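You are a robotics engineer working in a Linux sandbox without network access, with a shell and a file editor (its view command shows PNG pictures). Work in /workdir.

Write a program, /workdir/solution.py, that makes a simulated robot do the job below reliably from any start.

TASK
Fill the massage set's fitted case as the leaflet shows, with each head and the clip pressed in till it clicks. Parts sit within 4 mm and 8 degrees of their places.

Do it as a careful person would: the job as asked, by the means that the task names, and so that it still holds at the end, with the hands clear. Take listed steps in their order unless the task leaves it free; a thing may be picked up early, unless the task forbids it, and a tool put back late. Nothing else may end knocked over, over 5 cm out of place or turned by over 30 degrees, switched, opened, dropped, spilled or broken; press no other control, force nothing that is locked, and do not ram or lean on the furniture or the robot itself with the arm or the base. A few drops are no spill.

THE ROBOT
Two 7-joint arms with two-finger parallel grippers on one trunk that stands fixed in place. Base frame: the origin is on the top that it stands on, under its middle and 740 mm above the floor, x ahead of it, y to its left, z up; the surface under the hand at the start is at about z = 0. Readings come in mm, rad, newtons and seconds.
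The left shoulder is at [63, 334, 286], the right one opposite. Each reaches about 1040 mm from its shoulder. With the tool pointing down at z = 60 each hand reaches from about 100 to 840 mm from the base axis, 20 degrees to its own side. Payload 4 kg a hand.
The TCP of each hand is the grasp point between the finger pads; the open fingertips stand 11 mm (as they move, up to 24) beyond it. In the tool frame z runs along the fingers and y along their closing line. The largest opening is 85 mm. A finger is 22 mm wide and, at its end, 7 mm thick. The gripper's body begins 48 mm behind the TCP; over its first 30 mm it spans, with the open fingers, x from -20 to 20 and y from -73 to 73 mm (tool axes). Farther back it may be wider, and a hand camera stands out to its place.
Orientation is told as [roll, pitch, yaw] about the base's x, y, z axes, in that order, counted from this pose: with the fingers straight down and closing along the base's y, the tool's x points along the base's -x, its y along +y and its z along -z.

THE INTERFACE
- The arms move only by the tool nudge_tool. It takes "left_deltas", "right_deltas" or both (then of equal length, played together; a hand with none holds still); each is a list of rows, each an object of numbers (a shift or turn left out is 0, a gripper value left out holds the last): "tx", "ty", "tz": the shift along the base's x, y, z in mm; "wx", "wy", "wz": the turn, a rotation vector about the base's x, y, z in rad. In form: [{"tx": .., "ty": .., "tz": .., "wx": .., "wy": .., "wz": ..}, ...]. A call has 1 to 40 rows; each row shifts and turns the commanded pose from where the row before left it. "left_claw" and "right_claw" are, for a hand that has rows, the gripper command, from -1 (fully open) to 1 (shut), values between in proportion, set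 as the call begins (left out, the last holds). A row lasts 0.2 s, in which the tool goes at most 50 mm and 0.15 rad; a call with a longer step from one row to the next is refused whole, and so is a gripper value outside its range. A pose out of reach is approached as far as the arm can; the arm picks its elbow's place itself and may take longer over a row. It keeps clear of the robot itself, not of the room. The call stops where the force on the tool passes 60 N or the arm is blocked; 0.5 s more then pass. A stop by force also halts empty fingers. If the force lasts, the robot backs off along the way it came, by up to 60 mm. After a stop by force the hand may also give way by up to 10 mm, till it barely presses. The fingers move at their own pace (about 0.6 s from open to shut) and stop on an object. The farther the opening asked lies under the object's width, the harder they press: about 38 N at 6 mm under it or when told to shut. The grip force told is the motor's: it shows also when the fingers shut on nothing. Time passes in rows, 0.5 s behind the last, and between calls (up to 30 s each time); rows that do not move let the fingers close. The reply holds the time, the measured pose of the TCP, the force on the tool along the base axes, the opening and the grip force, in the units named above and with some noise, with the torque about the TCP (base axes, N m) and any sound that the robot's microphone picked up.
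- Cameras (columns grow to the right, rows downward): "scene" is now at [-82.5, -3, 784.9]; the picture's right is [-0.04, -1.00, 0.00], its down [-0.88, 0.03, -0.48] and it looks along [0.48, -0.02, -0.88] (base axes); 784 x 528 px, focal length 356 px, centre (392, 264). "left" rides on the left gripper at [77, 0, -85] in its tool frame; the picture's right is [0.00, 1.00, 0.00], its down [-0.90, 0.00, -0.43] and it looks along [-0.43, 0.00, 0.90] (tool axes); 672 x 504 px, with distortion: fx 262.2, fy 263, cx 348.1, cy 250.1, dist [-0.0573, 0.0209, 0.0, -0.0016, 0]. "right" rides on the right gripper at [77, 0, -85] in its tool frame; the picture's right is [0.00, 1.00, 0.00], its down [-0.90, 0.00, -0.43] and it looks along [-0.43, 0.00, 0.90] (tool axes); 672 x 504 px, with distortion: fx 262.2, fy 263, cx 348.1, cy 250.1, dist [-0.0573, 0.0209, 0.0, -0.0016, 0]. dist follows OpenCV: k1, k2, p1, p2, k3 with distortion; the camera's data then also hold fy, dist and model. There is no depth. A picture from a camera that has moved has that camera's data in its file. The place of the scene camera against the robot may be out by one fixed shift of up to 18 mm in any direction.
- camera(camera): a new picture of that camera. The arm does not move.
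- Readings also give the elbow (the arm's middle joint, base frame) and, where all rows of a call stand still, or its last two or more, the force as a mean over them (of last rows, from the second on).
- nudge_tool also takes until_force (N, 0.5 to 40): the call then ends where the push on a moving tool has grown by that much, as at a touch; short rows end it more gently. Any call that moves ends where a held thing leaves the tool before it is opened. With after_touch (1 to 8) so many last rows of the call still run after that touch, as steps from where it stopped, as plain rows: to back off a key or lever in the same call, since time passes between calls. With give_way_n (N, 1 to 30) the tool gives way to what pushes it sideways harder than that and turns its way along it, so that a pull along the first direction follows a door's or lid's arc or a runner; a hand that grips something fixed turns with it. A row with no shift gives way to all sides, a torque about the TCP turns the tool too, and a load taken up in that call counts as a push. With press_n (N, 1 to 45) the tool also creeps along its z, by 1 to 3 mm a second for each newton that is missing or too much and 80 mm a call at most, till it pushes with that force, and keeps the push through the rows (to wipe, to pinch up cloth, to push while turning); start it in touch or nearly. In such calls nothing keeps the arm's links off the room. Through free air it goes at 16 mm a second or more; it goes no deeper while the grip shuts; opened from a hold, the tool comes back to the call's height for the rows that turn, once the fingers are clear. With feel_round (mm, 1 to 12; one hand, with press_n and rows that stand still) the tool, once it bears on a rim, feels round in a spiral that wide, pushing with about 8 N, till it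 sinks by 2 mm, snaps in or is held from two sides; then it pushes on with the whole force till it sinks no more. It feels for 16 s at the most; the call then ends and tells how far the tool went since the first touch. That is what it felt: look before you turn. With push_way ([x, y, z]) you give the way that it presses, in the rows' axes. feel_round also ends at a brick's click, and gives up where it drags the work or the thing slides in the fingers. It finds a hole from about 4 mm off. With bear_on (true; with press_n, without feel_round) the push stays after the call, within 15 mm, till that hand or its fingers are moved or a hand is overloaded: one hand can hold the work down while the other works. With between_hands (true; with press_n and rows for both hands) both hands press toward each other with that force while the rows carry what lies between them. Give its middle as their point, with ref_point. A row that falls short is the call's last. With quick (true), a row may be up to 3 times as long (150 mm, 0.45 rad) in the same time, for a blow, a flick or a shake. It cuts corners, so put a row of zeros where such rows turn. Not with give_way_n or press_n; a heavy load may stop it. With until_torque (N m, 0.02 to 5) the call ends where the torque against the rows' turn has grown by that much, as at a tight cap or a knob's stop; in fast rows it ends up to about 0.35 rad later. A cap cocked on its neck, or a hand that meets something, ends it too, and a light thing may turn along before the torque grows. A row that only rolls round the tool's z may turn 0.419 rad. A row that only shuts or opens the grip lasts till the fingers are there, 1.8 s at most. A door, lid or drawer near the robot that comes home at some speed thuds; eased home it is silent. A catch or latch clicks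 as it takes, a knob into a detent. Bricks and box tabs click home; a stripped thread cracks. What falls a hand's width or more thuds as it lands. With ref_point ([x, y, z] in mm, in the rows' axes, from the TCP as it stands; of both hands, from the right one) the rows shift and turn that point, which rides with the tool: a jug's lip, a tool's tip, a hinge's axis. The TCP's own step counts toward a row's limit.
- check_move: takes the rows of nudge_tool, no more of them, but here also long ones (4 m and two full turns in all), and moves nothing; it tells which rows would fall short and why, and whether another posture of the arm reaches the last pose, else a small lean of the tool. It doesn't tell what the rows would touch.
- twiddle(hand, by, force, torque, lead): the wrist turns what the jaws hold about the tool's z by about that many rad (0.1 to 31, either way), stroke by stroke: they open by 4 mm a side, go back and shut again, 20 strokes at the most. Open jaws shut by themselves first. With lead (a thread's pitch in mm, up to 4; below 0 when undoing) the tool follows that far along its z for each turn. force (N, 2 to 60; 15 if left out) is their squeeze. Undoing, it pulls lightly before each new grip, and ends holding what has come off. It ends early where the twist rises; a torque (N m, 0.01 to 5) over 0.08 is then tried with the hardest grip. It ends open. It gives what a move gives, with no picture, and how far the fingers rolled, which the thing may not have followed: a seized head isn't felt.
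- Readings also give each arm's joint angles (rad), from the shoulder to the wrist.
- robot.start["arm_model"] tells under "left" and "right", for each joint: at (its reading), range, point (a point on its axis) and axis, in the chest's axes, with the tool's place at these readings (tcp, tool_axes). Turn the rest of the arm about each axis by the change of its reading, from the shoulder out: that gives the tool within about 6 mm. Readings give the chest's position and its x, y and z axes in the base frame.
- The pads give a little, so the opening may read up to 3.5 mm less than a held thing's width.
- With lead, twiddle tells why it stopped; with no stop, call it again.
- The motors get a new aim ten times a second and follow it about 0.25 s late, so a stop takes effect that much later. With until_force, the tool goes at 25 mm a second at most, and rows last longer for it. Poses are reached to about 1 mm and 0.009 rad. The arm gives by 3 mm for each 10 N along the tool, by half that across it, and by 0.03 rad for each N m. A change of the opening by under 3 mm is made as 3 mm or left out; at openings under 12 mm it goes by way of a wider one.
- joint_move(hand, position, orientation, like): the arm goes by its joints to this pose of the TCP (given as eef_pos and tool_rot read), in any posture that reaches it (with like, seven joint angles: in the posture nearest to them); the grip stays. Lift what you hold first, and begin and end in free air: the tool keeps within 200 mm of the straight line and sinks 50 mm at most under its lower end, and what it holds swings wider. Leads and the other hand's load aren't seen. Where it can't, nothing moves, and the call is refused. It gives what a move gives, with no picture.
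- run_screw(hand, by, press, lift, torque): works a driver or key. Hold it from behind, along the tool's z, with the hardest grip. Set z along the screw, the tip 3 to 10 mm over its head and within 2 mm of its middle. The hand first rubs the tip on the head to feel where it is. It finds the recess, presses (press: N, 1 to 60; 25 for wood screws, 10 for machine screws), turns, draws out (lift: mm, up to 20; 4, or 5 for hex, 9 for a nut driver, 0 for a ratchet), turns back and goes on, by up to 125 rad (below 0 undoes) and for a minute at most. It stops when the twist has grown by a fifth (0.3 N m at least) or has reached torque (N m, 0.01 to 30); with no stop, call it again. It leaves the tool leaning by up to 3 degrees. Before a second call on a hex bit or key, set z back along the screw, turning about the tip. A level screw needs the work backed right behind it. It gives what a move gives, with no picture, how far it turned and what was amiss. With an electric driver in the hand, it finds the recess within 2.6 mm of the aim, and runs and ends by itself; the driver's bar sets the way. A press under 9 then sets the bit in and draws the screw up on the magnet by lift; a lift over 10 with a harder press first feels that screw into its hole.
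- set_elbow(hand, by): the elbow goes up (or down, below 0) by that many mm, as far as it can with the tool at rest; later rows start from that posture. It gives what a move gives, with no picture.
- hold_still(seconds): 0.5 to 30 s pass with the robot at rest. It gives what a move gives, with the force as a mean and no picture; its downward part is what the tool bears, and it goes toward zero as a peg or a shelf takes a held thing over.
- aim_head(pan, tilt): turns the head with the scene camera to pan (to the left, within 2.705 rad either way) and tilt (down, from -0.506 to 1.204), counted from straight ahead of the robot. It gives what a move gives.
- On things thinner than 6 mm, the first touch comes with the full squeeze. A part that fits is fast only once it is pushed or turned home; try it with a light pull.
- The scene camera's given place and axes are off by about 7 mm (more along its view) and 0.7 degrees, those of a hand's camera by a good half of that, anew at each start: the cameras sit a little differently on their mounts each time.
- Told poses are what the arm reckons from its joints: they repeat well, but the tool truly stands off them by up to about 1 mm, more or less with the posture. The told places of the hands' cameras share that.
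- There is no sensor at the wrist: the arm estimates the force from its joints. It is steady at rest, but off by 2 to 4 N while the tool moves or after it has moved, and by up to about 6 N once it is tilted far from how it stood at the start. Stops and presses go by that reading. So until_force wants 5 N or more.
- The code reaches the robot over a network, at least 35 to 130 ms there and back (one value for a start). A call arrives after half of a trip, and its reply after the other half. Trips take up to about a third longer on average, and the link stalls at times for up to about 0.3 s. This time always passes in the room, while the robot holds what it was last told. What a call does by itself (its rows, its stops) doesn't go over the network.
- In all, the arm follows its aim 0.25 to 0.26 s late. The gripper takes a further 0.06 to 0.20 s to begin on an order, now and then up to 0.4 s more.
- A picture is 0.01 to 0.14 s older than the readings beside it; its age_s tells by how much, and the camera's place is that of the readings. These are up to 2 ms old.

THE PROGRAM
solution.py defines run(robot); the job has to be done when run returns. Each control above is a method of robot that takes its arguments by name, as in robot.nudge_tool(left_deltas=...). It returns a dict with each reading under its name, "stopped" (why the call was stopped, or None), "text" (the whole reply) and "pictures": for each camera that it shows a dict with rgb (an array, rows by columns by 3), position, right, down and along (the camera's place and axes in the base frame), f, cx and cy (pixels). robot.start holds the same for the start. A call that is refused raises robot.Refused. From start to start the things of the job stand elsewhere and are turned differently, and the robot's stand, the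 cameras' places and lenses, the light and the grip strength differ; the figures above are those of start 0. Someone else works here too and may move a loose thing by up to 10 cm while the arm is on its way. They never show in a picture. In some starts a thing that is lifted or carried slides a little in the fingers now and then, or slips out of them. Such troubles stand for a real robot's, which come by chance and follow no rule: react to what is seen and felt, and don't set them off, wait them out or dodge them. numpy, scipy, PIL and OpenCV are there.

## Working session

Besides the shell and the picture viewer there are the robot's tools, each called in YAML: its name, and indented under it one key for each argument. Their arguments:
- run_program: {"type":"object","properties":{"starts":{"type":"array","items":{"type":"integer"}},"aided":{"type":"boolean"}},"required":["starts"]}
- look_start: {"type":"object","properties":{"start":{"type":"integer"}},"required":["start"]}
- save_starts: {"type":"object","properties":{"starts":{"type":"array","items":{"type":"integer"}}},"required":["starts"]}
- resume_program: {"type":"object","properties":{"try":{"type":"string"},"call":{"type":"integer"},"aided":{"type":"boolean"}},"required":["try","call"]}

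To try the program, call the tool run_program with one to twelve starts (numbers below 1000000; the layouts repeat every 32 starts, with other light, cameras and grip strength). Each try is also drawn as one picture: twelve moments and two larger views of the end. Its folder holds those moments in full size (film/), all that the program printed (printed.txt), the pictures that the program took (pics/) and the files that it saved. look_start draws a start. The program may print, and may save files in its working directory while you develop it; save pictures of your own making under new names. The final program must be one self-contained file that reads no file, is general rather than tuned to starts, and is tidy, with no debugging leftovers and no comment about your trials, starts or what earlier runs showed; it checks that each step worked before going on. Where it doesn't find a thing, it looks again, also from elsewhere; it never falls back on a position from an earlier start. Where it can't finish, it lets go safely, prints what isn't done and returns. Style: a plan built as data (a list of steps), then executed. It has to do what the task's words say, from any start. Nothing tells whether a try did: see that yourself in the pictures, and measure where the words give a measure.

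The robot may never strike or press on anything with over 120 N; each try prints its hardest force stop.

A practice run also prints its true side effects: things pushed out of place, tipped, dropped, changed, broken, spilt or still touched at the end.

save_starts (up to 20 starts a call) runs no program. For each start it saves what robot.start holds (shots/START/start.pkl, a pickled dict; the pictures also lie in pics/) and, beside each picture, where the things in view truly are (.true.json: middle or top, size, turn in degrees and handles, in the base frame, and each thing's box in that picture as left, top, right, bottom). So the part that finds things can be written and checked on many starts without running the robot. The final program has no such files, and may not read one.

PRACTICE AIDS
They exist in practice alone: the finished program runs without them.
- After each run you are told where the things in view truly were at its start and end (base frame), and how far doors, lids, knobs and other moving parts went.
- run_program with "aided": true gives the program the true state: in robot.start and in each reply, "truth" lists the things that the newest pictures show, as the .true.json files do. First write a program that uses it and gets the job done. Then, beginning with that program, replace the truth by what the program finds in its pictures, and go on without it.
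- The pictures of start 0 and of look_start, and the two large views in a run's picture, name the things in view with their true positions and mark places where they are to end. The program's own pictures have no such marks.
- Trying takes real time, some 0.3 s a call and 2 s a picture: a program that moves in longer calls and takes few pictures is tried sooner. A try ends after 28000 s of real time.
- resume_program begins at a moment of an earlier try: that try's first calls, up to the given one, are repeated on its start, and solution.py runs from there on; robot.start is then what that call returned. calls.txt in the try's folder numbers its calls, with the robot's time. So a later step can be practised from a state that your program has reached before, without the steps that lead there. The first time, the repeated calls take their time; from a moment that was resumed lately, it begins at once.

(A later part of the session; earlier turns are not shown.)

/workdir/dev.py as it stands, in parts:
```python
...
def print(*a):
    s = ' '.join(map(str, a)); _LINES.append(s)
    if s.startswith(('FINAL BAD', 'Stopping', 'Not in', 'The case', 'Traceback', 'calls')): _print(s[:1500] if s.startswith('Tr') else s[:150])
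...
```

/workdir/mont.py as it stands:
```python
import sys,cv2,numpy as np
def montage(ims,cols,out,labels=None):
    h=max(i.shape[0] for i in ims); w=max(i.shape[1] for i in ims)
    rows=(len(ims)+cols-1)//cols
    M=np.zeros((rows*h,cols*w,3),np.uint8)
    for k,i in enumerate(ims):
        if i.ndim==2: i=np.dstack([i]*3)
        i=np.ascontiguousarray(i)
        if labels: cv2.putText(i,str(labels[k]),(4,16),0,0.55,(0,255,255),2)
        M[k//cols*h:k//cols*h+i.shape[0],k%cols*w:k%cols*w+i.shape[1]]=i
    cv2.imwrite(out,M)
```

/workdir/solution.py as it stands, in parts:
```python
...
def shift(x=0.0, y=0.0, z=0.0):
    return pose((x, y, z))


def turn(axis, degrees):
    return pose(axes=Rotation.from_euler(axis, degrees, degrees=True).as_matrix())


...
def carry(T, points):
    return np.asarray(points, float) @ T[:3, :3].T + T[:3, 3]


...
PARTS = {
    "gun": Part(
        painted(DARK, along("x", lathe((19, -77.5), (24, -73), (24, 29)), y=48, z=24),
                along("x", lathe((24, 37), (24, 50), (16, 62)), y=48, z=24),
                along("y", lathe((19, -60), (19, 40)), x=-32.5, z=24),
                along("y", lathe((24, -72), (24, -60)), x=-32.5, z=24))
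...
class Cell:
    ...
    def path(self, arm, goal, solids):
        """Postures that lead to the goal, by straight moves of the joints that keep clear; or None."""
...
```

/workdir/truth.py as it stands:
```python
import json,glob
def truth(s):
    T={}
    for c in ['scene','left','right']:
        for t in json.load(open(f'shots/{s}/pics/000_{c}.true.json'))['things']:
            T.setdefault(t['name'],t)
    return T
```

run_program:
  starts: [27,28,29,30,31]
  aided: false

```text
start 27: the program ran to its end; ended at 1000 s after 496 calls; force stops 0; side effects: none; picture: runs/047_start27/film.png
truly, at the start (base frame, mm): fitted case middle [371.0, 124.0, 15.0], turned 95.0 degrees; display massage gun middle [336.0, 524.0, 24.0], turned -81.0 degrees; battery pack middle [589.0, 486.0, 18.0], turned -95.0 degrees; charger middle [197.0, -307.0, 32.0], turned -9.0 degrees; oil bottle middle [465.0, -134.0, 38.0], turned 166.0 degrees; ball head middle [552.0, -182.0, 16.0], turned -172.0 degrees; flat head middle [455.0, -298.0, 15.0], turned 40.0 degrees; bullet head middle [367.0, -210.0, 12.0], turned -167.0 degrees; fork head middle [132.0, -114.0, 10.0], turned 63.0 degrees; cushion head middle [278.0, -243.0, 18.0], turned 101.0 degrees; wedge head middle [281.0, -150.0, 11.0], turned 145.0 degrees; dome head middle [581.0, -88.0, 14.0], turned 7.0 degrees; holding clip middle [186.0, 281.0, 10.0], turned 90.0 degrees; bulb cage middle [365.0, -375.0, 38.0], turned -90.0 degrees; leaflet middle [622.0, 163.0, 133.0], turned -90.0 degrees; bulb cage middle [365.0, -465.0, 38.0], turned -90.0 degrees
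truly, at the end (base frame, mm): fitted case middle [371.0, 124.0, 15.0], turned 94.0 degrees; display massage gun middle [405.0, 46.0, 36.0], turned 95.0 degrees; battery pack middle [416.0, 169.0, 30.0], turned 95.0 degrees; charger middle [439.0, 254.0, 44.0], turned 94.0 degrees; oil bottle middle [366.0, 248.0, 50.0], turned 168.0 degrees; ball head middle [301.0, -35.0, 45.0], turned 132.0 degrees; flat head middle [297.0, 16.0, 38.0], turned -136.0 degrees; bullet head middle [293.0, 67.0, 46.0], turned 154.0 degrees; fork head middle [289.0, 117.0, 45.0], turned 94.0 degrees; cushion head middle [285.0, 168.0, 41.0], turned -175.0 degrees; wedge head middle [281.0, 219.0, 45.0], turned 95.0 degrees; dome head middle [277.0, 270.0, 38.0], turned -96.0 degrees; holding clip middle [425.0, 16.0, 39.0], turned 94.0 degrees; leaflet middle [622.0, 163.0, 133.0], turned -90.0 degrees
fork: the left hand was stopped: stopped in row 3 (left hand): the held thing left the tool; the commanded pose is now the measured one
fork: the fork slipped out of the fingers
The case is filled.

start 28: the program ran to its end; ended at 810 s after 452 calls; force stops 0; side effects: none; picture: runs/047_start28/film.png
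truly, at the start (base frame, mm): fitted case middle [393.0, 150.0, 15.0], turned -94.0 degrees; display massage gun middle [428.0, 584.0, 24.0], turned -92.0 degrees; battery pack middle [477.0, 411.0, 18.0], turned -107.0 degrees; charger middle [147.0, -126.0, 32.0], turned 67.0 degrees; oil bottle middle [553.0, -197.0, 38.0], turned -85.0 degrees; ball head middle [394.0, -188.0, 16.0], turned 166.0 degrees; flat head middle [341.0, -325.0, 15.0], turned -83.0 degrees; bullet head middle [286.0, -90.0, 12.0], turned -10.0 degrees; fork head middle [213.0, 75.0, 10.0], turned -56.0 degrees; cushion head middle [424.0, -113.0, 18.0], turned 26.0 degrees; wedge head middle [450.0, -326.0, 11.0], turned 81.0 degrees; dome head middle [276.0, -327.0, 14.0], turned 60.0 degrees; holding clip middle [174.0, 324.0, 10.0], turned -164.0 degrees; leaflet middle [642.0, 110.0, 133.0], turned -90.0 degrees; bulb cage middle [365.0, -425.0, 38.0], turned -90.0 degrees; pink shade middle [265.0, -425.0, 9.0], turned -90.0 degrees
truly, at the end (base frame, mm): fitted case middle [393.0, 150.0, 15.0], turned -94.0 degrees; display massage gun middle [371.0, 231.0, 36.0], turned -94.0 degrees; battery pack middle [341.0, 112.0, 30.0], turned -94.0 degrees; charger middle [308.0, 31.0, 44.0], turned 86.0 degrees; oil bottle middle [381.0, 25.0, 50.0], turned -29.0 degrees; ball head middle [485.0, 297.0, 45.0], turned -94.0 degrees; flat head middle [482.0, 246.0, 38.0], turned -138.0 degrees; bullet head middle [478.0, 194.0, 46.0], turned 133.0 degrees; fork head middle [475.0, 144.0, 45.0], turned 87.0 degrees; cushion head middle [472.0, 93.0, 41.0], turned 176.0 degrees; wedge head middle [469.0, 42.0, 45.0], turned 86.0 degrees; dome head middle [465.0, -8.0, 38.0], turned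 -180.0 degrees; holding clip middle [356.0, 264.0, 39.0], turned 86.0 degrees; leaflet middle [642.0, 110.0, 133.0], turned -90.0 degrees
The case is filled.

start 29: the program ran to its end; ended at 836 s after 455 calls; force stops 0; side effects: none; picture: runs/047_start29/film.png
truly, at the start (base frame, mm): fitted case middle [370.0, -30.0, 15.0], turned -90.0 degrees; display massage gun middle [346.0, 413.0, 24.0], turned 149.0 degrees; battery pack middle [180.0, 148.0, 18.0], turned -97.0 degrees; charger middle [109.0, -142.0, 32.0], turned 74.0 degrees; oil bottle middle [403.0, -413.0, 38.0], turned -80.0 degrees; ball head middle [287.0, -457.0, 16.0], turned 177.0 degrees; flat head middle [436.0, -514.0, 15.0], turned -148.0 degrees; bullet head middle [151.0, -250.0, 12.0], turned 80.0 degrees; fork head middle [545.0, -425.0, 10.0], turned 160.0 degrees; cushion head middle [324.0, -277.0, 18.0], turned -3.0 degrees; wedge head middle [472.0, -351.0, 11.0], turned 24.0 degrees; dome head middle [137.0, -385.0, 14.0], turned -159.0 degrees; holding clip middle [541.0, 240.0, 10.0], turned 139.0 degrees; leaflet middle [623.0, -75.0, 133.0], turned -86.0 degrees; bulb cage middle [365.0, -575.0, 38.0], turned -90.0 degrees; bulb cage middle [365.0, -665.0, 38.0], turned -90.0 degrees
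truly, at the end (base frame, mm): fitted case middle [370.0, -30.0, 15.0], turned -90.0 degrees; display massage gun middle [341.0, 50.0, 36.0], turned -91.0 degrees; battery pack middle [320.0, -71.0, 30.0], turned -90.0 degrees; charger middle [293.0, -157.0, 44.0], turned 90.0 degrees; oil bottle middle [366.0, -156.0, 50.0], turned -68.0 degrees; ball head middle [452.0, 123.0, 45.0], turned -136.0 degrees; flat head middle [452.0, 72.0, 38.0], turned 113.0 degrees; bullet head middle [452.0, 21.0, 46.0], turned -179.0 degrees; fork head middle [452.0, -30.0, 45.0], turned 90.0 degrees; cushion head middle [452.0, -81.0, 41.0], turned 180.0 degrees; wedge head middle [452.0, -132.0, 45.0], turned 90.0 degrees; dome head middle [452.0, -183.0, 38.0], turned 92.0 degrees; holding clip middle [325.0, 82.0, 39.0], turned 90.0 degrees; bulb cage middle [365.0, -575.0, 38.0], turned -90.0 degrees; leaflet middle [623.0, -75.0, 133.0], turned -86.0 degrees
The case is filled.

start 30: the program ran to its end; ended at 903 s after 470 calls; force stops 0; side effects: none; picture: runs/047_start30/film.png
truly, at the start (base frame, mm): fitted case middle [352.0, -24.0, 15.0], turned -92.0 degrees; display massage gun middle [246.0, 396.0, 24.0], turned 138.0 degrees; battery pack middle [431.0, 281.0, 18.0], turned -29.0 degrees; charger middle [253.0, -405.0, 32.0], turned -141.0 degrees; ball head middle [495.0, -377.0, 16.0], turned 116.0 degrees; flat head middle [408.0, -515.0, 15.0], turned 167.0 degrees; bullet head middle [167.0, -258.0, 12.0], turned -66.0 degrees; cushion head middle [493.0, -293.0, 18.0], turned -122.0 degrees; wedge head middle [344.0, -401.0, 11.0], turned -63.0 degrees; dome head middle [418.0, -294.0, 14.0], turned -174.0 degrees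; holding clip middle [120.0, 101.0, 10.0], turned 106.0 degrees; leaflet middle [586.0, -30.0, 133.0], turned -90.0 degrees; bulb cage middle [415.0, -720.0, 38.0], turned -90.0 degrees; bulb cage middle [315.0, -575.0, 38.0], turned -90.0 degrees; bulb cage middle [315.0, -665.0, 38.0], turned -90.0 degrees; pink shade middle [215.0, -575.0, 9.0], turned -90.0 degrees
truly, at the end (base frame, mm): fitted case middle [352.0, -24.0, 15.0], turned -92.0 degrees; display massage gun middle [326.0, 56.0, 36.0], turned -91.0 degrees; battery pack middle [302.0, -64.0, 30.0], turned -91.0 degrees; charger middle [270.0, -148.0, 44.0], turned -92.0 degrees; oil bottle middle [343.0, -150.0, 50.0], turned -172.0 degrees; ball head middle [438.0, 126.0, 45.0], turned 131.0 degrees; flat head middle [437.0, 75.0, 38.0], turned 131.0 degrees; bullet head middle [435.0, 25.0, 46.0], turned 180.0 degrees; fork head middle [434.0, -27.0, 45.0], turned 88.0 degrees; cushion head middle [432.0, -78.0, 41.0], turned 179.0 degrees; wedge head middle [431.0, -128.0, 45.0], turned 88.0 degrees; dome head middle [430.0, -179.0, 38.0], turned 176.0 degrees; holding clip middle [310.0, 89.0, 39.0], turned 88.0 degrees; leaflet middle [586.0, -30.0, 133.0], turned -90.0 degrees; bulb cage middle [315.0, -575.0, 38.0], turned -90.0 degrees
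The case is filled.

start 31: the program ran to its end; ended at 919 s after 472 calls; force stops 0; side effects: none; picture: runs/047_start31/film.png
truly, at the start (base frame, mm): fitted case middle [335.0, 88.0, 15.0], turned -88.0 degrees; display massage gun middle [267.0, 553.0, 24.0], turned 168.0 degrees; battery pack middle [504.0, 466.0, 18.0], turned 42.0 degrees; charger middle [153.0, -149.0, 32.0], turned -10.0 degrees; oil bottle middle [249.0, -326.0, 38.0], turned -80.0 degrees; ball head middle [271.0, -224.0, 16.0], turned -73.0 degrees; flat head middle [508.0, -280.0, 15.0], turned 160.0 degrees; bullet head middle [50.0, -179.0, 12.0], turned -109.0 degrees; fork head middle [427.0, -299.0, 10.0], turned 30.0 degrees; cushion head middle [526.0, -119.0, 18.0], turned -99.0 degrees; wedge head middle [520.0, -206.0, 11.0], turned 51.0 degrees; dome head middle [168.0, 59.0, 14.0], turned -2.0 degrees; holding clip middle [208.0, 367.0, 10.0], turned -10.0 degrees; leaflet middle [582.0, 142.0, 133.0], turned -92.0 degrees; bulb cage middle [315.0, -425.0, 38.0], turned -90.0 degrees; bulb cage middle [315.0, -515.0, 38.0], turned -90.0 degrees
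truly, at the end (base frame, mm): fitted case middle [335.0, 88.0, 15.0], turned -88.0 degrees; display massage gun middle [304.0, 168.0, 36.0], turned -88.0 degrees; battery pack middle [288.0, 45.0, 30.0], turned -88.0 degrees; charger middle [263.0, -39.0, 44.0], turned 92.0 degrees; oil bottle middle [336.0, -36.0, 50.0], turned -21.0 degrees; ball head middle [411.0, 244.0, 45.0], turned -89.0 degrees; flat head middle [414.0, 193.0, 38.0], turned -174.0 degrees; bullet head middle [415.0, 142.0, 46.0], turned -179.0 degrees; fork head middle [417.0, 91.0, 45.0], turned 92.0 degrees; cushion head middle [419.0, 40.0, 41.0], turned -178.0 degrees; wedge head middle [421.0, -11.0, 45.0], turned 93.0 degrees; dome head middle [423.0, -62.0, 38.0], turned -180.0 degrees; holding clip middle [286.0, 198.0, 39.0], turned 93.0 degrees; leaflet middle [582.0, 142.0, 133.0], turned -92.0 degrees
The case is filled.
```

run_program:
  starts: [174,177,181,185,186]
  aided: false

```text
start 174: the program ran to its end; ended at 928 s after 480 calls; force stops 0; side effects: none; picture: runs/048_start174/film.png
truly, at the start (base frame, mm): fitted case middle [323.0, 281.0, 15.0], turned 178.0 degrees; display massage gun middle [106.0, 545.0, 24.0], turned -86.0 degrees; battery pack middle [459.0, 474.0, 18.0], turned 75.0 degrees; charger middle [455.0, -298.0, 32.0], turned -94.0 degrees; oil bottle middle [393.0, 92.0, 38.0], turned 152.0 degrees; ball head middle [362.0, -131.0, 16.0], turned 157.0 degrees; flat head middle [509.0, -124.0, 15.0], turned 17.0 degrees; bullet head middle [474.0, -215.0, 12.0], turned 151.0 degrees; fork head middle [315.0, 6.0, 10.0], turned -104.0 degrees; cushion head middle [579.0, -172.0, 18.0], turned -95.0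 degrees; wedge head middle [218.0, -12.0, 11.0], turned -121.0 degrees; dome head middle [267.0, -262.0, 14.0], turned 179.0 degrees; holding clip middle [445.0, 608.0, 10.0], turned 106.0 degrees; leaflet middle [636.0, 170.0, 133.0], turned -90.0 degrees; bulb cage middle [365.0, -375.0, 38.0], turned -90.0 degrees
truly, at the end (base frame, mm): fitted case middle [323.0, 281.0, 15.0], turned 178.0 degrees; display massage gun middle [405.0, 307.0, 36.0], turned 177.0 degrees; battery pack middle [284.0, 331.0, 30.0], turned 177.0 degrees; charger middle [202.0, 364.0, 44.0], turned -3.0 degrees; oil bottle middle [198.0, 291.0, 50.0], turned -163.0 degrees; ball head middle [473.0, 193.0, 45.0], turned 178.0 degrees; flat head middle [422.0, 194.0, 38.0], turned -138.0 degrees; bullet head middle [371.0, 197.0, 46.0], turned -93.0 degrees; fork head middle [320.0, 199.0, 45.0], turned 178.0 degrees; cushion head middle [269.0, 201.0, 41.0], turned -92.0 degrees; wedge head middle [218.0, 204.0, 45.0], turned 178.0 degrees; dome head middle [167.0, 206.0, 38.0], turned -95.0 degrees; holding clip middle [437.0, 321.0, 39.0], turned 177.0 degrees
The case is filled.

start 177: the program ran to its end; ended at 949 s after 488 calls; force stops 0; side effects: none; picture: runs/048_start177/film.png
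truly, at the start (base frame, mm): fitted case middle [278.0, 122.0, 15.0], turned 180.0 degrees; display massage gun middle [247.0, 460.0, 24.0], turned 23.0 degrees; battery pack middle [538.0, 391.0, 18.0], turned -34.0 degrees; charger middle [430.0, -280.0, 32.0], turned 42.0 degrees; oil bottle middle [117.0, -145.0, 38.0], turned -163.0 degrees; ball head middle [424.0, -79.0, 16.0], turned 49.0 degrees; flat head middle [553.0, -225.0, 15.0], turned 13.0 degrees; bullet head middle [351.0, -366.0, 12.0], turned -166.0 degrees; fork head middle [481.0, -411.0, 10.0], turned -30.0 degrees; cushion head middle [502.0, -318.0, 18.0], turned 120.0 degrees; wedge head middle [307.0, -140.0, 11.0], turned 98.0 degrees; dome head middle [426.0, -182.0, 14.0], turned 90.0 degrees; holding clip middle [422.0, 345.0, 10.0], turned -105.0 degrees; leaflet middle [615.0, 48.0, 133.0], turned -94.0 degrees; bulb cage middle [365.0, -475.0, 38.0], turned -90.0 degrees
truly, at the end (base frame, mm): fitted case middle [278.0, 122.0, 15.0], turned 180.0 degrees; display massage gun middle [358.0, 149.0, 36.0], turned -180.0 degrees; battery pack middle [236.0, 171.0, 30.0], turned -180.0 degrees; charger middle [153.0, 199.0, 44.0], turned 180.0 degrees; oil bottle middle [153.0, 127.0, 50.0], turned -169.0 degrees; ball head middle [431.0, 39.0, 45.0], turned -178.0 degrees; flat head middle [380.0, 39.0, 38.0], turned 135.0 degrees; bullet head middle [328.0, 40.0, 46.0], turned -11.0 degrees; fork head middle [278.0, 40.0, 45.0], turned 0.0 degrees; cushion head middle [227.0, 40.0, 41.0], turned 89.0 degrees; wedge head middle [176.0, 40.0, 45.0], turned -180.0 degrees; dome head middle [125.0, 40.0, 38.0], turned -91.0 degrees; holding clip middle [390.0, 166.0, 39.0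], turned 180.0 degrees; leaflet middle [615.0, 48.0, 133.0], turned -94.0 degrees
bullet: the bullet is not where it was
The case is filled.

start 181: the program ran to its end; ended at 929 s after 517 calls; force stops 0; side effects: none; picture: runs/048_start181/film.png
truly, at the start (base frame, mm): fitted case middle [375.0, 88.0, 15.0], turned -92.0 degrees; display massage gun middle [280.0, 450.0, 24.0], turned -6.0 degrees; battery pack middle [442.0, 357.0, 18.0], turned 116.0 degrees; charger middle [159.0, -6.0, 32.0], turned -29.0 degrees; oil bottle middle [143.0, -192.0, 38.0], turned 154.0 degrees; ball head middle [204.0, -373.0, 16.0], turned -45.0 degrees; flat head middle [556.0, -186.0, 15.0], turned 159.0 degrees; bullet head middle [440.0, -184.0, 12.0], turned 59.0 degrees; fork head middle [173.0, 188.0, 10.0], turned -52.0 degrees; cushion head middle [522.0, -420.0, 18.0], turned -103.0 degrees; wedge head middle [244.0, -193.0, 11.0], turned 142.0 degrees; dome head middle [322.0, -231.0, 14.0], turned 150.0 degrees; holding clip middle [651.0, 374.0, 10.0], turned -42.0 degrees; leaflet middle [623.0, 78.0, 133.0], turned -92.0 degrees; bulb cage middle [365.0, -475.0, 38.0], turned -90.0 degrees
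truly, at the end (base frame, mm): fitted case middle [375.0, 88.0, 15.0], turned -92.0 degrees; display massage gun middle [350.0, 169.0, 36.0], turned -92.0 degrees; battery pack middle [325.0, 48.0, 30.0], turned 88.0 degrees; charger middle [292.0, -35.0, 44.0], turned -92.0 degrees; oil bottle middle [366.0, -36.0, 50.0], turned 179.0 degrees; ball head middle [462.0, 238.0, 45.0], turned 133.0 degrees; flat head middle [460.0, 187.0, 38.0], turned 141.0 degrees; bullet head middle [458.0, 136.0, 46.0], turned 180.0 degrees; fork head middle [457.0, 85.0, 45.0], turned 88.0 degrees; cushion head middle [455.0, 34.0, 41.0], turned -113.0 degrees; wedge head middle [453.0, -17.0, 45.0], turned 88.0 degrees; dome head middle [451.0, -68.0, 38.0], turned 165.0 degrees; holding clip middle [334.0, 201.0, 39.0], turned 88.0 degrees; leaflet middle [623.0, 78.0, 133.0], turned -92.0 degrees
gun: the left hand was stopped: stopped in row 1 (left hand): the held thing left the tool; the commanded pose is now the measured one
gun: the left hand was stopped: stopped in row 3 (left hand): the held thing left the tool; the commanded pose is now the measured one
gun: the gun slipped out of the fingers
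cushion: the right arm did not get through: stopped (right hand): the held thing left the tool; the commanded pose is now the measured one
cushion: the cushion slipped out of the fingers
The case is filled.

start 185: the program ran to its end; ended at 841 s after 449 calls; force stops 0; side effects: none; picture: runs/048_start185/film.png
truly, at the start (base frame, mm): fitted case middle [387.0, 164.0, 15.0], turned -94.0 degrees; display massage gun middle [181.0, 489.0, 24.0], turned 89.0 degrees; battery pack middle [648.0, 492.0, 18.0], turned 137.0 degrees; charger middle [459.0, -77.0, 32.0], turned -162.0 degrees; oil bottle middle [320.0, -148.0, 38.0], turned -180.0 degrees; ball head middle [362.0, -240.0, 16.0], turned 96.0 degrees; flat head middle [161.0, -314.0, 15.0], turned -147.0 degrees; bullet head middle [248.0, -121.0, 12.0], turned -148.0 degrees; fork head middle [579.0, -267.0, 10.0], turned 117.0 degrees; cushion head middle [614.0, -109.0, 18.0], turned -75.0 degrees; wedge head middle [460.0, -341.0, 11.0], turned 159.0 degrees; dome head middle [483.0, -186.0, 14.0], turned 167.0 degrees; holding clip middle [457.0, 458.0, 10.0], turned 95.0 degrees; leaflet middle [636.0, 170.0, 133.0], turned -90.0 degrees; bulb cage middle [365.0, -375.0, 38.0], turned -90.0 degrees; pink shade middle [265.0, -375.0, 9.0], turned -90.0 degrees
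truly, at the end (base frame, mm): fitted case middle [387.0, 164.0, 15.0], turned -94.0 degrees; display massage gun middle [364.0, 246.0, 36.0], turned -93.0 degrees; battery pack middle [335.0, 127.0, 30.0], turned 86.0 degrees; charger middle [302.0, 44.0, 44.0], turned -94.0 degrees; oil bottle middle [374.0, 40.0, 50.0], turned 129.0 degrees; ball head middle [479.0, 311.0, 45.0], turned -92.0 degrees; flat head middle [476.0, 260.0, 38.0], turned -124.0 degrees; bullet head middle [473.0, 209.0, 46.0], turned 177.0 degrees; fork head middle [469.0, 158.0, 45.0], turned 86.0 degrees; cushion head middle [465.0, 108.0, 41.0], turned 176.0 degrees; wedge head middle [462.0, 57.0, 45.0], turned 86.0 degrees; dome head middle [458.0, 6.0, 38.0], turned 177.0 degrees; holding clip middle [349.0, 279.0, 39.0], turned 86.0 degrees; bulb cage middle [365.0, -375.0, 38.0], turned -90.0 degrees; leaflet middle [636.0, 170.0, 133.0], turned -90.0 degrees; bulb cage middle [365.0, -465.0, 38.0], turned -90.0 degrees
The case is filled.

start 186: the program ran to its end; ended at 855 s after 466 calls; force stops 0; side effects: none; picture: runs/048_start186/film.png
truly, at the start (base frame, mm): fitted case middle [347.0, 10.0, 15.0], turned -92.0 degrees; display massage gun middle [575.0, 297.0, 24.0], turned 92.0 degrees; battery pack middle [435.0, 354.0, 18.0], turned 6.0 degrees; charger middle [544.0, -290.0, 32.0], turned -25.0 degrees; oil bottle middle [385.0, -314.0, 38.0], turned 99.0 degrees; ball head middle [208.0, -468.0, 16.0], turned -116.0 degrees; flat head middle [479.0, -443.0, 15.0], turned -20.0 degrees; bullet head middle [315.0, -494.0, 12.0], turned -172.0 degrees; fork head middle [364.0, -412.0, 10.0], turned -8.0 degrees; cushion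 head middle [456.0, -559.0, 18.0], turned -68.0 degrees; wedge head middle [173.0, 15.0, 11.0], turned 111.0 degrees; dome head middle [334.0, -315.0, 14.0], turned -86.0 degrees; holding clip middle [337.0, 327.0, 10.0], turned 144.0 degrees; leaflet middle [643.0, -19.0, 133.0], turned -89.0 degrees; bulb cage middle [365.0, -575.0, 38.0], turned -90.0 degrees; pink shade middle [265.0, -575.0, 9.0], turned -90.0 degrees
truly, at the end (base frame, mm): fitted case middle [346.0, 10.0, 15.0], turned -92.0 degrees; display massage gun middle [321.0, 92.0, 36.0], turned -93.0 degrees; battery pack middle [296.0, -30.0, 30.0], turned -91.0 degrees; charger middle [264.0, -112.0, 44.0], turned 88.0 degrees; oil bottle middle [337.0, -115.0, 50.0], turned 130.0 degrees; ball head middle [433.0, 161.0, 45.0], turned 136.0 degrees; flat head middle [431.0, 109.0, 38.0], turned 134.0 degrees; bullet head middle [430.0, 59.0, 46.0], turned 180.0 degrees; fork head middle [428.0, 8.0, 45.0], turned 89.0 degrees; cushion head middle [427.0, -43.0, 41.0], turned 178.0 degrees; wedge head middle [426.0, -94.0, 45.0], turned 88.0 degrees; dome head middle [424.0, -145.0, 38.0], turned -171.0 degrees; holding clip middle [305.0, 123.0, 39.0], turned 88.0 degrees; bulb cage middle [365.0, -575.0, 38.0], turned -90.0 degrees; leaflet middle [643.0, -19.0, 133.0], turned -89.0 degrees
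The case is filled.
```

View /workdir/runs/047_start27/film.png

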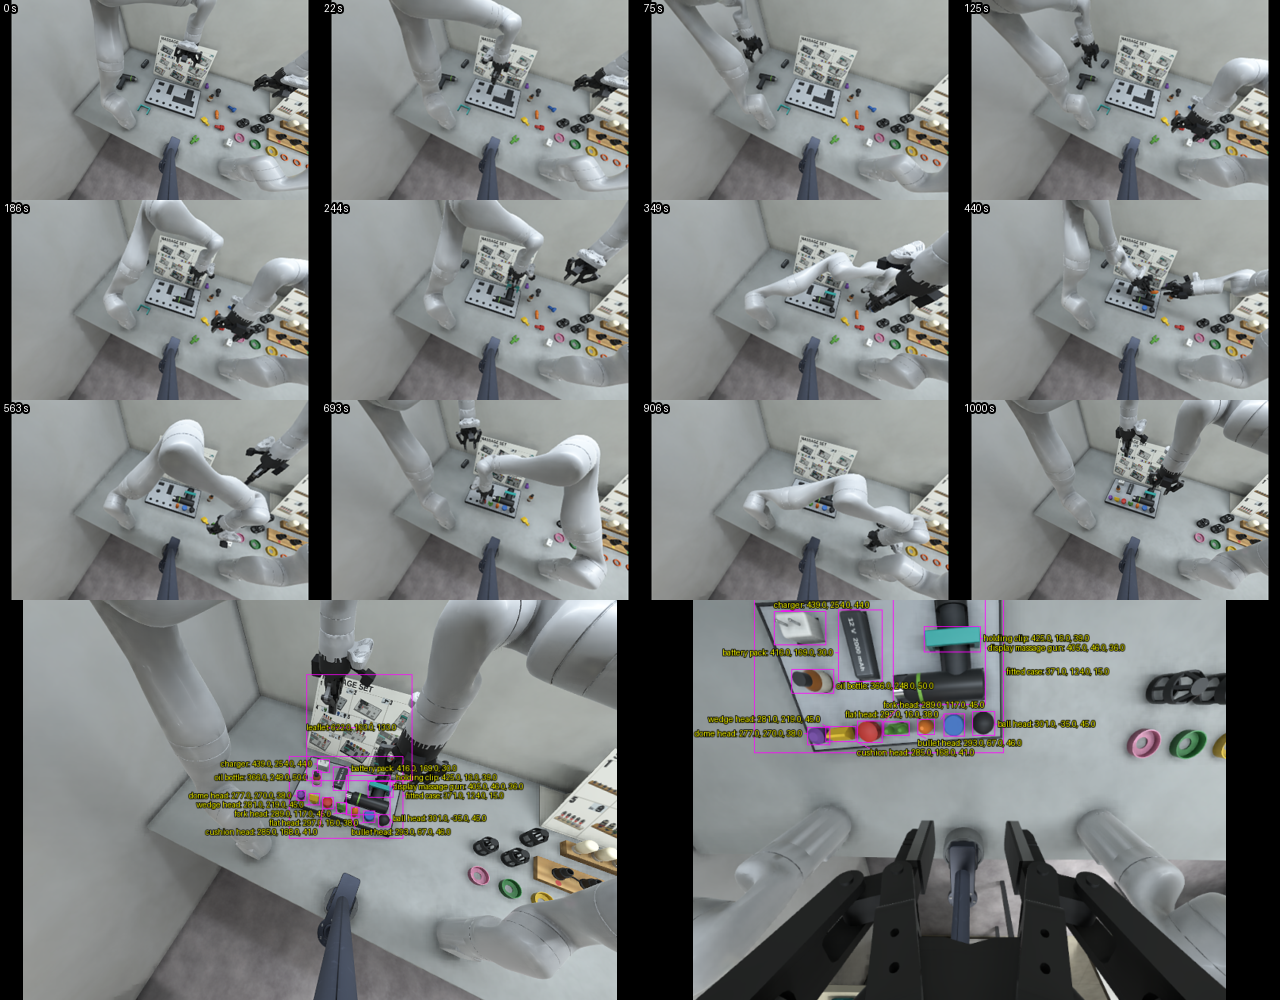

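```bash
cd /workdir && cat > tmp/verify2.py <<'EOF'
import sys; sys.path.insert(0,'/workdir')
from lib import *
# tag: case(x y yaw) gun battery charger bottle ball flat bullet fork cushion wedge dome clip, each x y z [yaw]
D='''160|253 -145 0|173 -176 36 0|296 -195 30 0|378 -222 44 0|379 -148 50|100 -65 45|151 -64 38|202 -64 46|252 -63 45 1|303 -63 41|355 -62 45 0|405 -62 38|142 -191 39 0
161|370 70 -90|341 150 36 -90|321 29 30 90|291 -56 44 -90|365 -54 50|452 223 45|452 172 38|452 121 46|452 70 45 90|452 19 41|452 -32 45 90|452 -83 38|325 182 39 90
162|346 140 -90|320 218 36 -89|297 100 30 90|269 16 44 90|342 16 50|428 293 45|428 243 38|428 191 46|428 140 45 90|428 89 41|428 38 45 90|429 -12 38|301 252 39 90
163|382 188 -95|361 270 36 -94|330 150 30 -95|293 71 44 -95|366 63 50|476 334 45|472 283 38|468 232 46|463 181 45 85|459 130 41|455 80 45 85|451 29 38|346 303 39 85
164|389 209 -90|361 290 36 -90|339 168 30 -90|312 85 44 91|383 84 50|471 362 45|471 311 38|471 260 46|471 209 45 90|471 158 41|471 107 45 90|471 56 38|344 321 39 90
165|384 135 -90|356 214 36 -88|336 94 30 91|308 11 44 90|379 11 50|466 289 45|466 238 38|466 187 46|466 136 45 90|467 85 41|467 34 45 90|467 -17 38|339 247 39 90
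166|350 237 -87|318 315 36 -87|303 194 30 -87|277 107 44 -87|350 112 50|425 393 45|427 343 38|430 292 46|432 240 45 93|434 189 41|436 139 45 93|439 88 38|300 347 39 93
167|370 -130 -90|341 -51 36 -91|320 -171 30 90|293 -255 44 -89|365 -255 50|452 23 45|452 -28 38|452 -80 46|452 -130 45 90|452 -181 41|451 -233 45 90|452 -283 38|325 -18 39 90
168|324 207 -91|297 288 36 -91|274 167 30 89|245 84 44 89|316 81 50|409 358 45|408 307 38|407 255 46|406 205 45 89|405 154 41|404 103 45 89|403 52 38|281 319 39 89
169|397 163 -94|375 246 36 -94|345 125 30 86|311 44 44 -94|383 38 50|488 311 45|485 259 38|482 208 46|479 158 45 87|475 107 41|472 56 45 87|469 5 38|359 278 39 86
170|319 56 -176|396 86 36 -176|276 102 30 4|189 127 44 -176|193 54 50|477 -16 45|426 -20 38|376 -23 46|324 -26 45 -177|274 -29 41|223 -32 45 -176|172 -35 38|428 108 39 4
171|353 106 -91|325 186 36 -91|304 65 30 89|272 -16 44 -92|344 -20 50|438 257 45|437 206 38|436 155 46|435 104 45 89|433 53 41|432 2 45 88|431 -49 38|310 219 39 89
27|371 124 94|405 46 36 95|416 169 30 95|439 254 44 94|366 248 50|301 -35 45|297 16 38|293 67 46|289 117 45 94|285 168 41|281 219 45 95|277 270 38|425 16 39 94
28|393 150 -94|371 231 36 -94|341 112 30 -94|308 31 44 86|381 25 50|485 297 45|482 246 38|478 194 46|475 144 45 87|472 93 41|469 42 45 86|465 -8 38|356 264 39 86
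29|370 -30 -90|341 50 36 -91|320 -71 30 -90|293 -157 44 90|366 -156 50|452 123 45|452 72 38|452 21 46|452 -30 45 90|452 -81 41|452 -132 45 90|452 -183 38|325 82 39 90
30|352 -24 -92|326 56 36 -91|302 -64 30 -91|270 -148 44 -92|343 -150 50|438 126 45|437 75 38|435 25 46|434 -27 45 88|432 -78 41|431 -128 45 88|430 -179 38|310 89 39 88
31|335 88 -88|304 168 36 -88|288 45 30 -88|263 -39 44 92|336 -36 50|411 244 45|414 193 38|415 142 46|417 91 45 92|419 40 41|421 -11 45 93|423 -62 38|286 198 39 93
174|323 281 178|405 307 36 177|284 331 30 177|202 364 44 -3|198 291 50|473 193 45|422 194 38|371 197 46|320 199 45 178|269 201 41|218 204 45 178|167 206 38|437 321 39 177
177|278 122 180|358 149 36 -180|236 171 30 -180|153 199 44 180|153 127 50|431 39 45|380 39 38|328 40 46|278 40 45 0|227 40 41|176 40 45 -180|125 40 38|390 166 39 180
181|375 88 -92|350 169 36 -92|325 48 30 88|292 -35 44 -92|366 -36 50|462 238 45|460 187 38|458 136 46|457 85 45 88|455 34 41|453 -17 45 88|451 -68 38|334 201 39 88
185|387 164 -94|364 246 36 -93|335 127 30 86|302 44 44 -94|374 40 50|479 311 45|476 260 38|473 209 46|469 158 45 86|465 108 41|462 57 45 86|458 6 38|349 279 39 86
186|346 10 -92|321 92 36 -93|296 -30 30 -91|264 -112 44 88|337 -115 50|433 161 45|431 109 38|430 59 46|428 8 45 89|427 -43 41|426 -94 45 88|424 -145 38|305 123 39 88'''
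names='gun battery charger bottle ball flat bullet fork cushion wedge dome clip'.split()
for line in D.split('\n'):
    tag,c,*rest=line.split('|'); x,y,cy=map(float,c.split()); C=shift(x,y)@turn('z',cy); E=[];A=[]
    for n,r in zip(names,rest):
        v=list(map(float,r.split())); p=PARTS[n]; place=shift(x=1)@p.place if n=='gun' else p.place
        E.append((np.linalg.norm(carry(C@place,p.middle)-v[:3]),n)); per={0:0,1:360,2:180}[p.turns]
        if per: A.append((abs((v[3]-cy+per/2)%per-per/2),n))
    print(tag,'worst %.1f mm (%s)'%max(E),'%.0f deg (%s)'%max(A))
EOF
timeout 100 python tmp/verify2.py; md5sum solution.py runs/04[678]_start*/solution.py | awk '{print $1}' | sort | uniq -c; for d in runs/04[678]_start*; do echo -n "${d##*start}:$(grep -ci 'snap' $d/calls.txt)/$(grep -ci 'thud' $d/calls.txt) "; done; echo; head -3 runs/048_start181/calls.txt | cut -c1-200
```

```text
160 worst 3.0 mm (gun) 1 deg (fork)
161 worst 1.4 mm (charger) 0 deg (wedge)
162 worst 2.6 mm (gun) 1 deg (gun)
163 worst 1.6 mm (battery) 1 deg (gun)
164 worst 1.4 mm (charger) 1 deg (charger)
165 worst 2.2 mm (charger) 2 deg (gun)
166 worst 2.0 mm (charger) 0 deg (wedge)
167 worst 1.4 mm (wedge) 1 deg (gun)
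168 worst 1.6 mm (bullet) 0 deg (wedge)
169 worst 1.8 mm (ball) 1 deg (wedge)
170 worst 3.5 mm (gun) 1 deg (fork)
171 worst 2.2 mm (bottle) 1 deg (wedge)
27 worst 1.8 mm (dome) 1 deg (wedge)
28 worst 1.9 mm (bottle) 1 deg (fork)
29 worst 2.2 mm (charger) 1 deg (gun)
30 worst 1.8 mm (charger) 1 deg (gun)
31 worst 2.0 mm (bottle) 1 deg (wedge)
174 worst 1.7 mm (dome) 1 deg (gun)
177 worst 1.1 mm (battery) 0 deg (wedge)
181 worst 1.1 mm (charger) 0 deg (wedge)
185 worst 1.7 mm (charger) 1 deg (gun)
186 worst 1.8 mm (wedge) 1 deg (gun)
     23 c5ed696f75c4ec520544cb9d6c344386
160:0/0 161:0/0 162:0/0 163:0/0 164:0/0 165:0/0 166:0/0 167:0/0 168:0/0 169:0/0 170:0/0 171:0/0 27:0/0 28:0/0 29:0/0 30:0/0 31:0/0 174:0/0 177:0/0 181:0/0 185:0/0 186:0/0 
1 5.8 s joint_move
2 5.9 s camera
3 11.2 s joint_move
```

View /workdir/runs/048_start181/film.png

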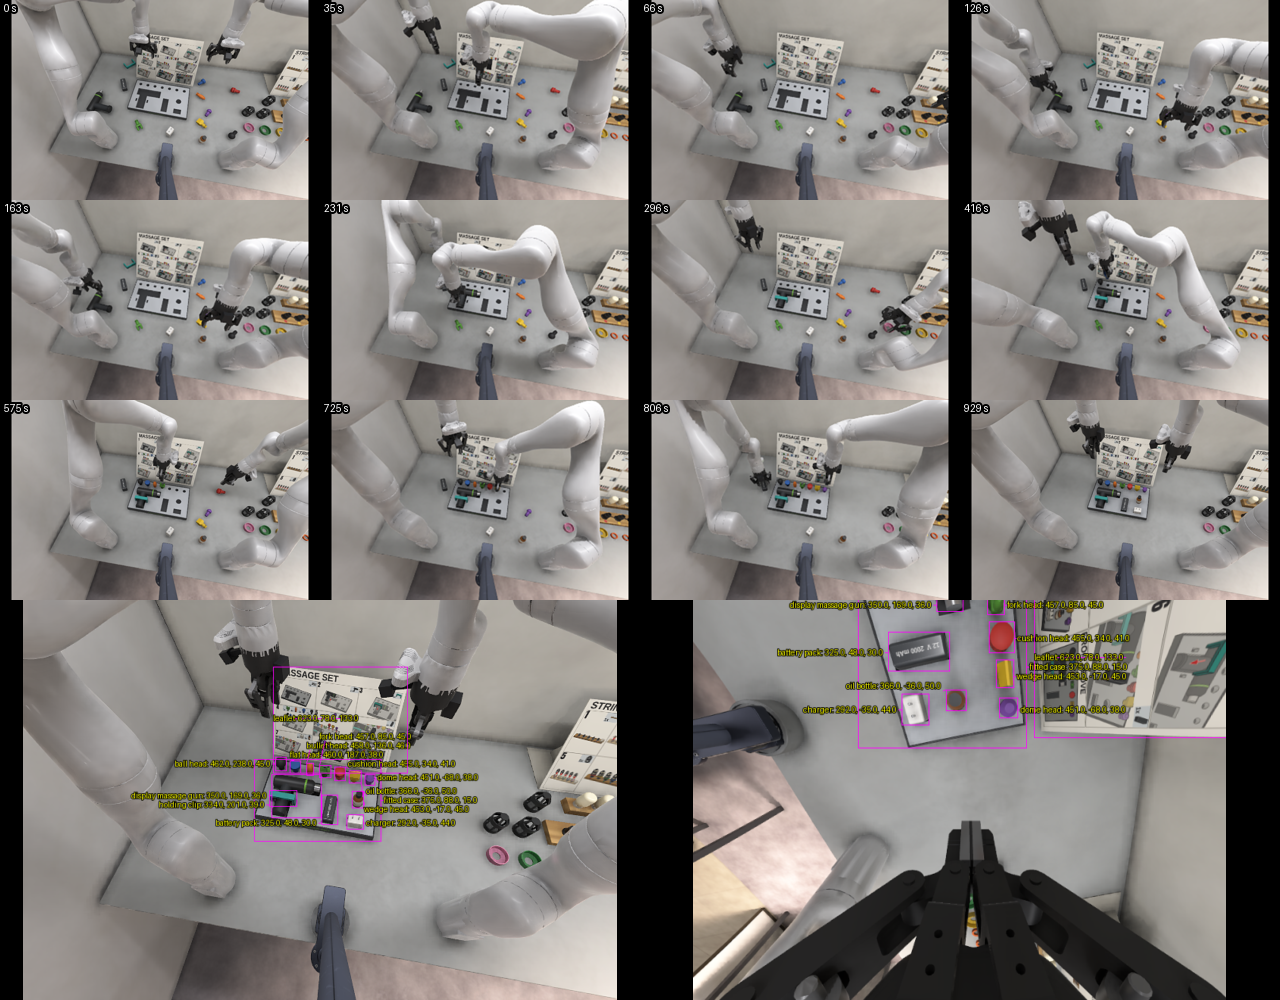

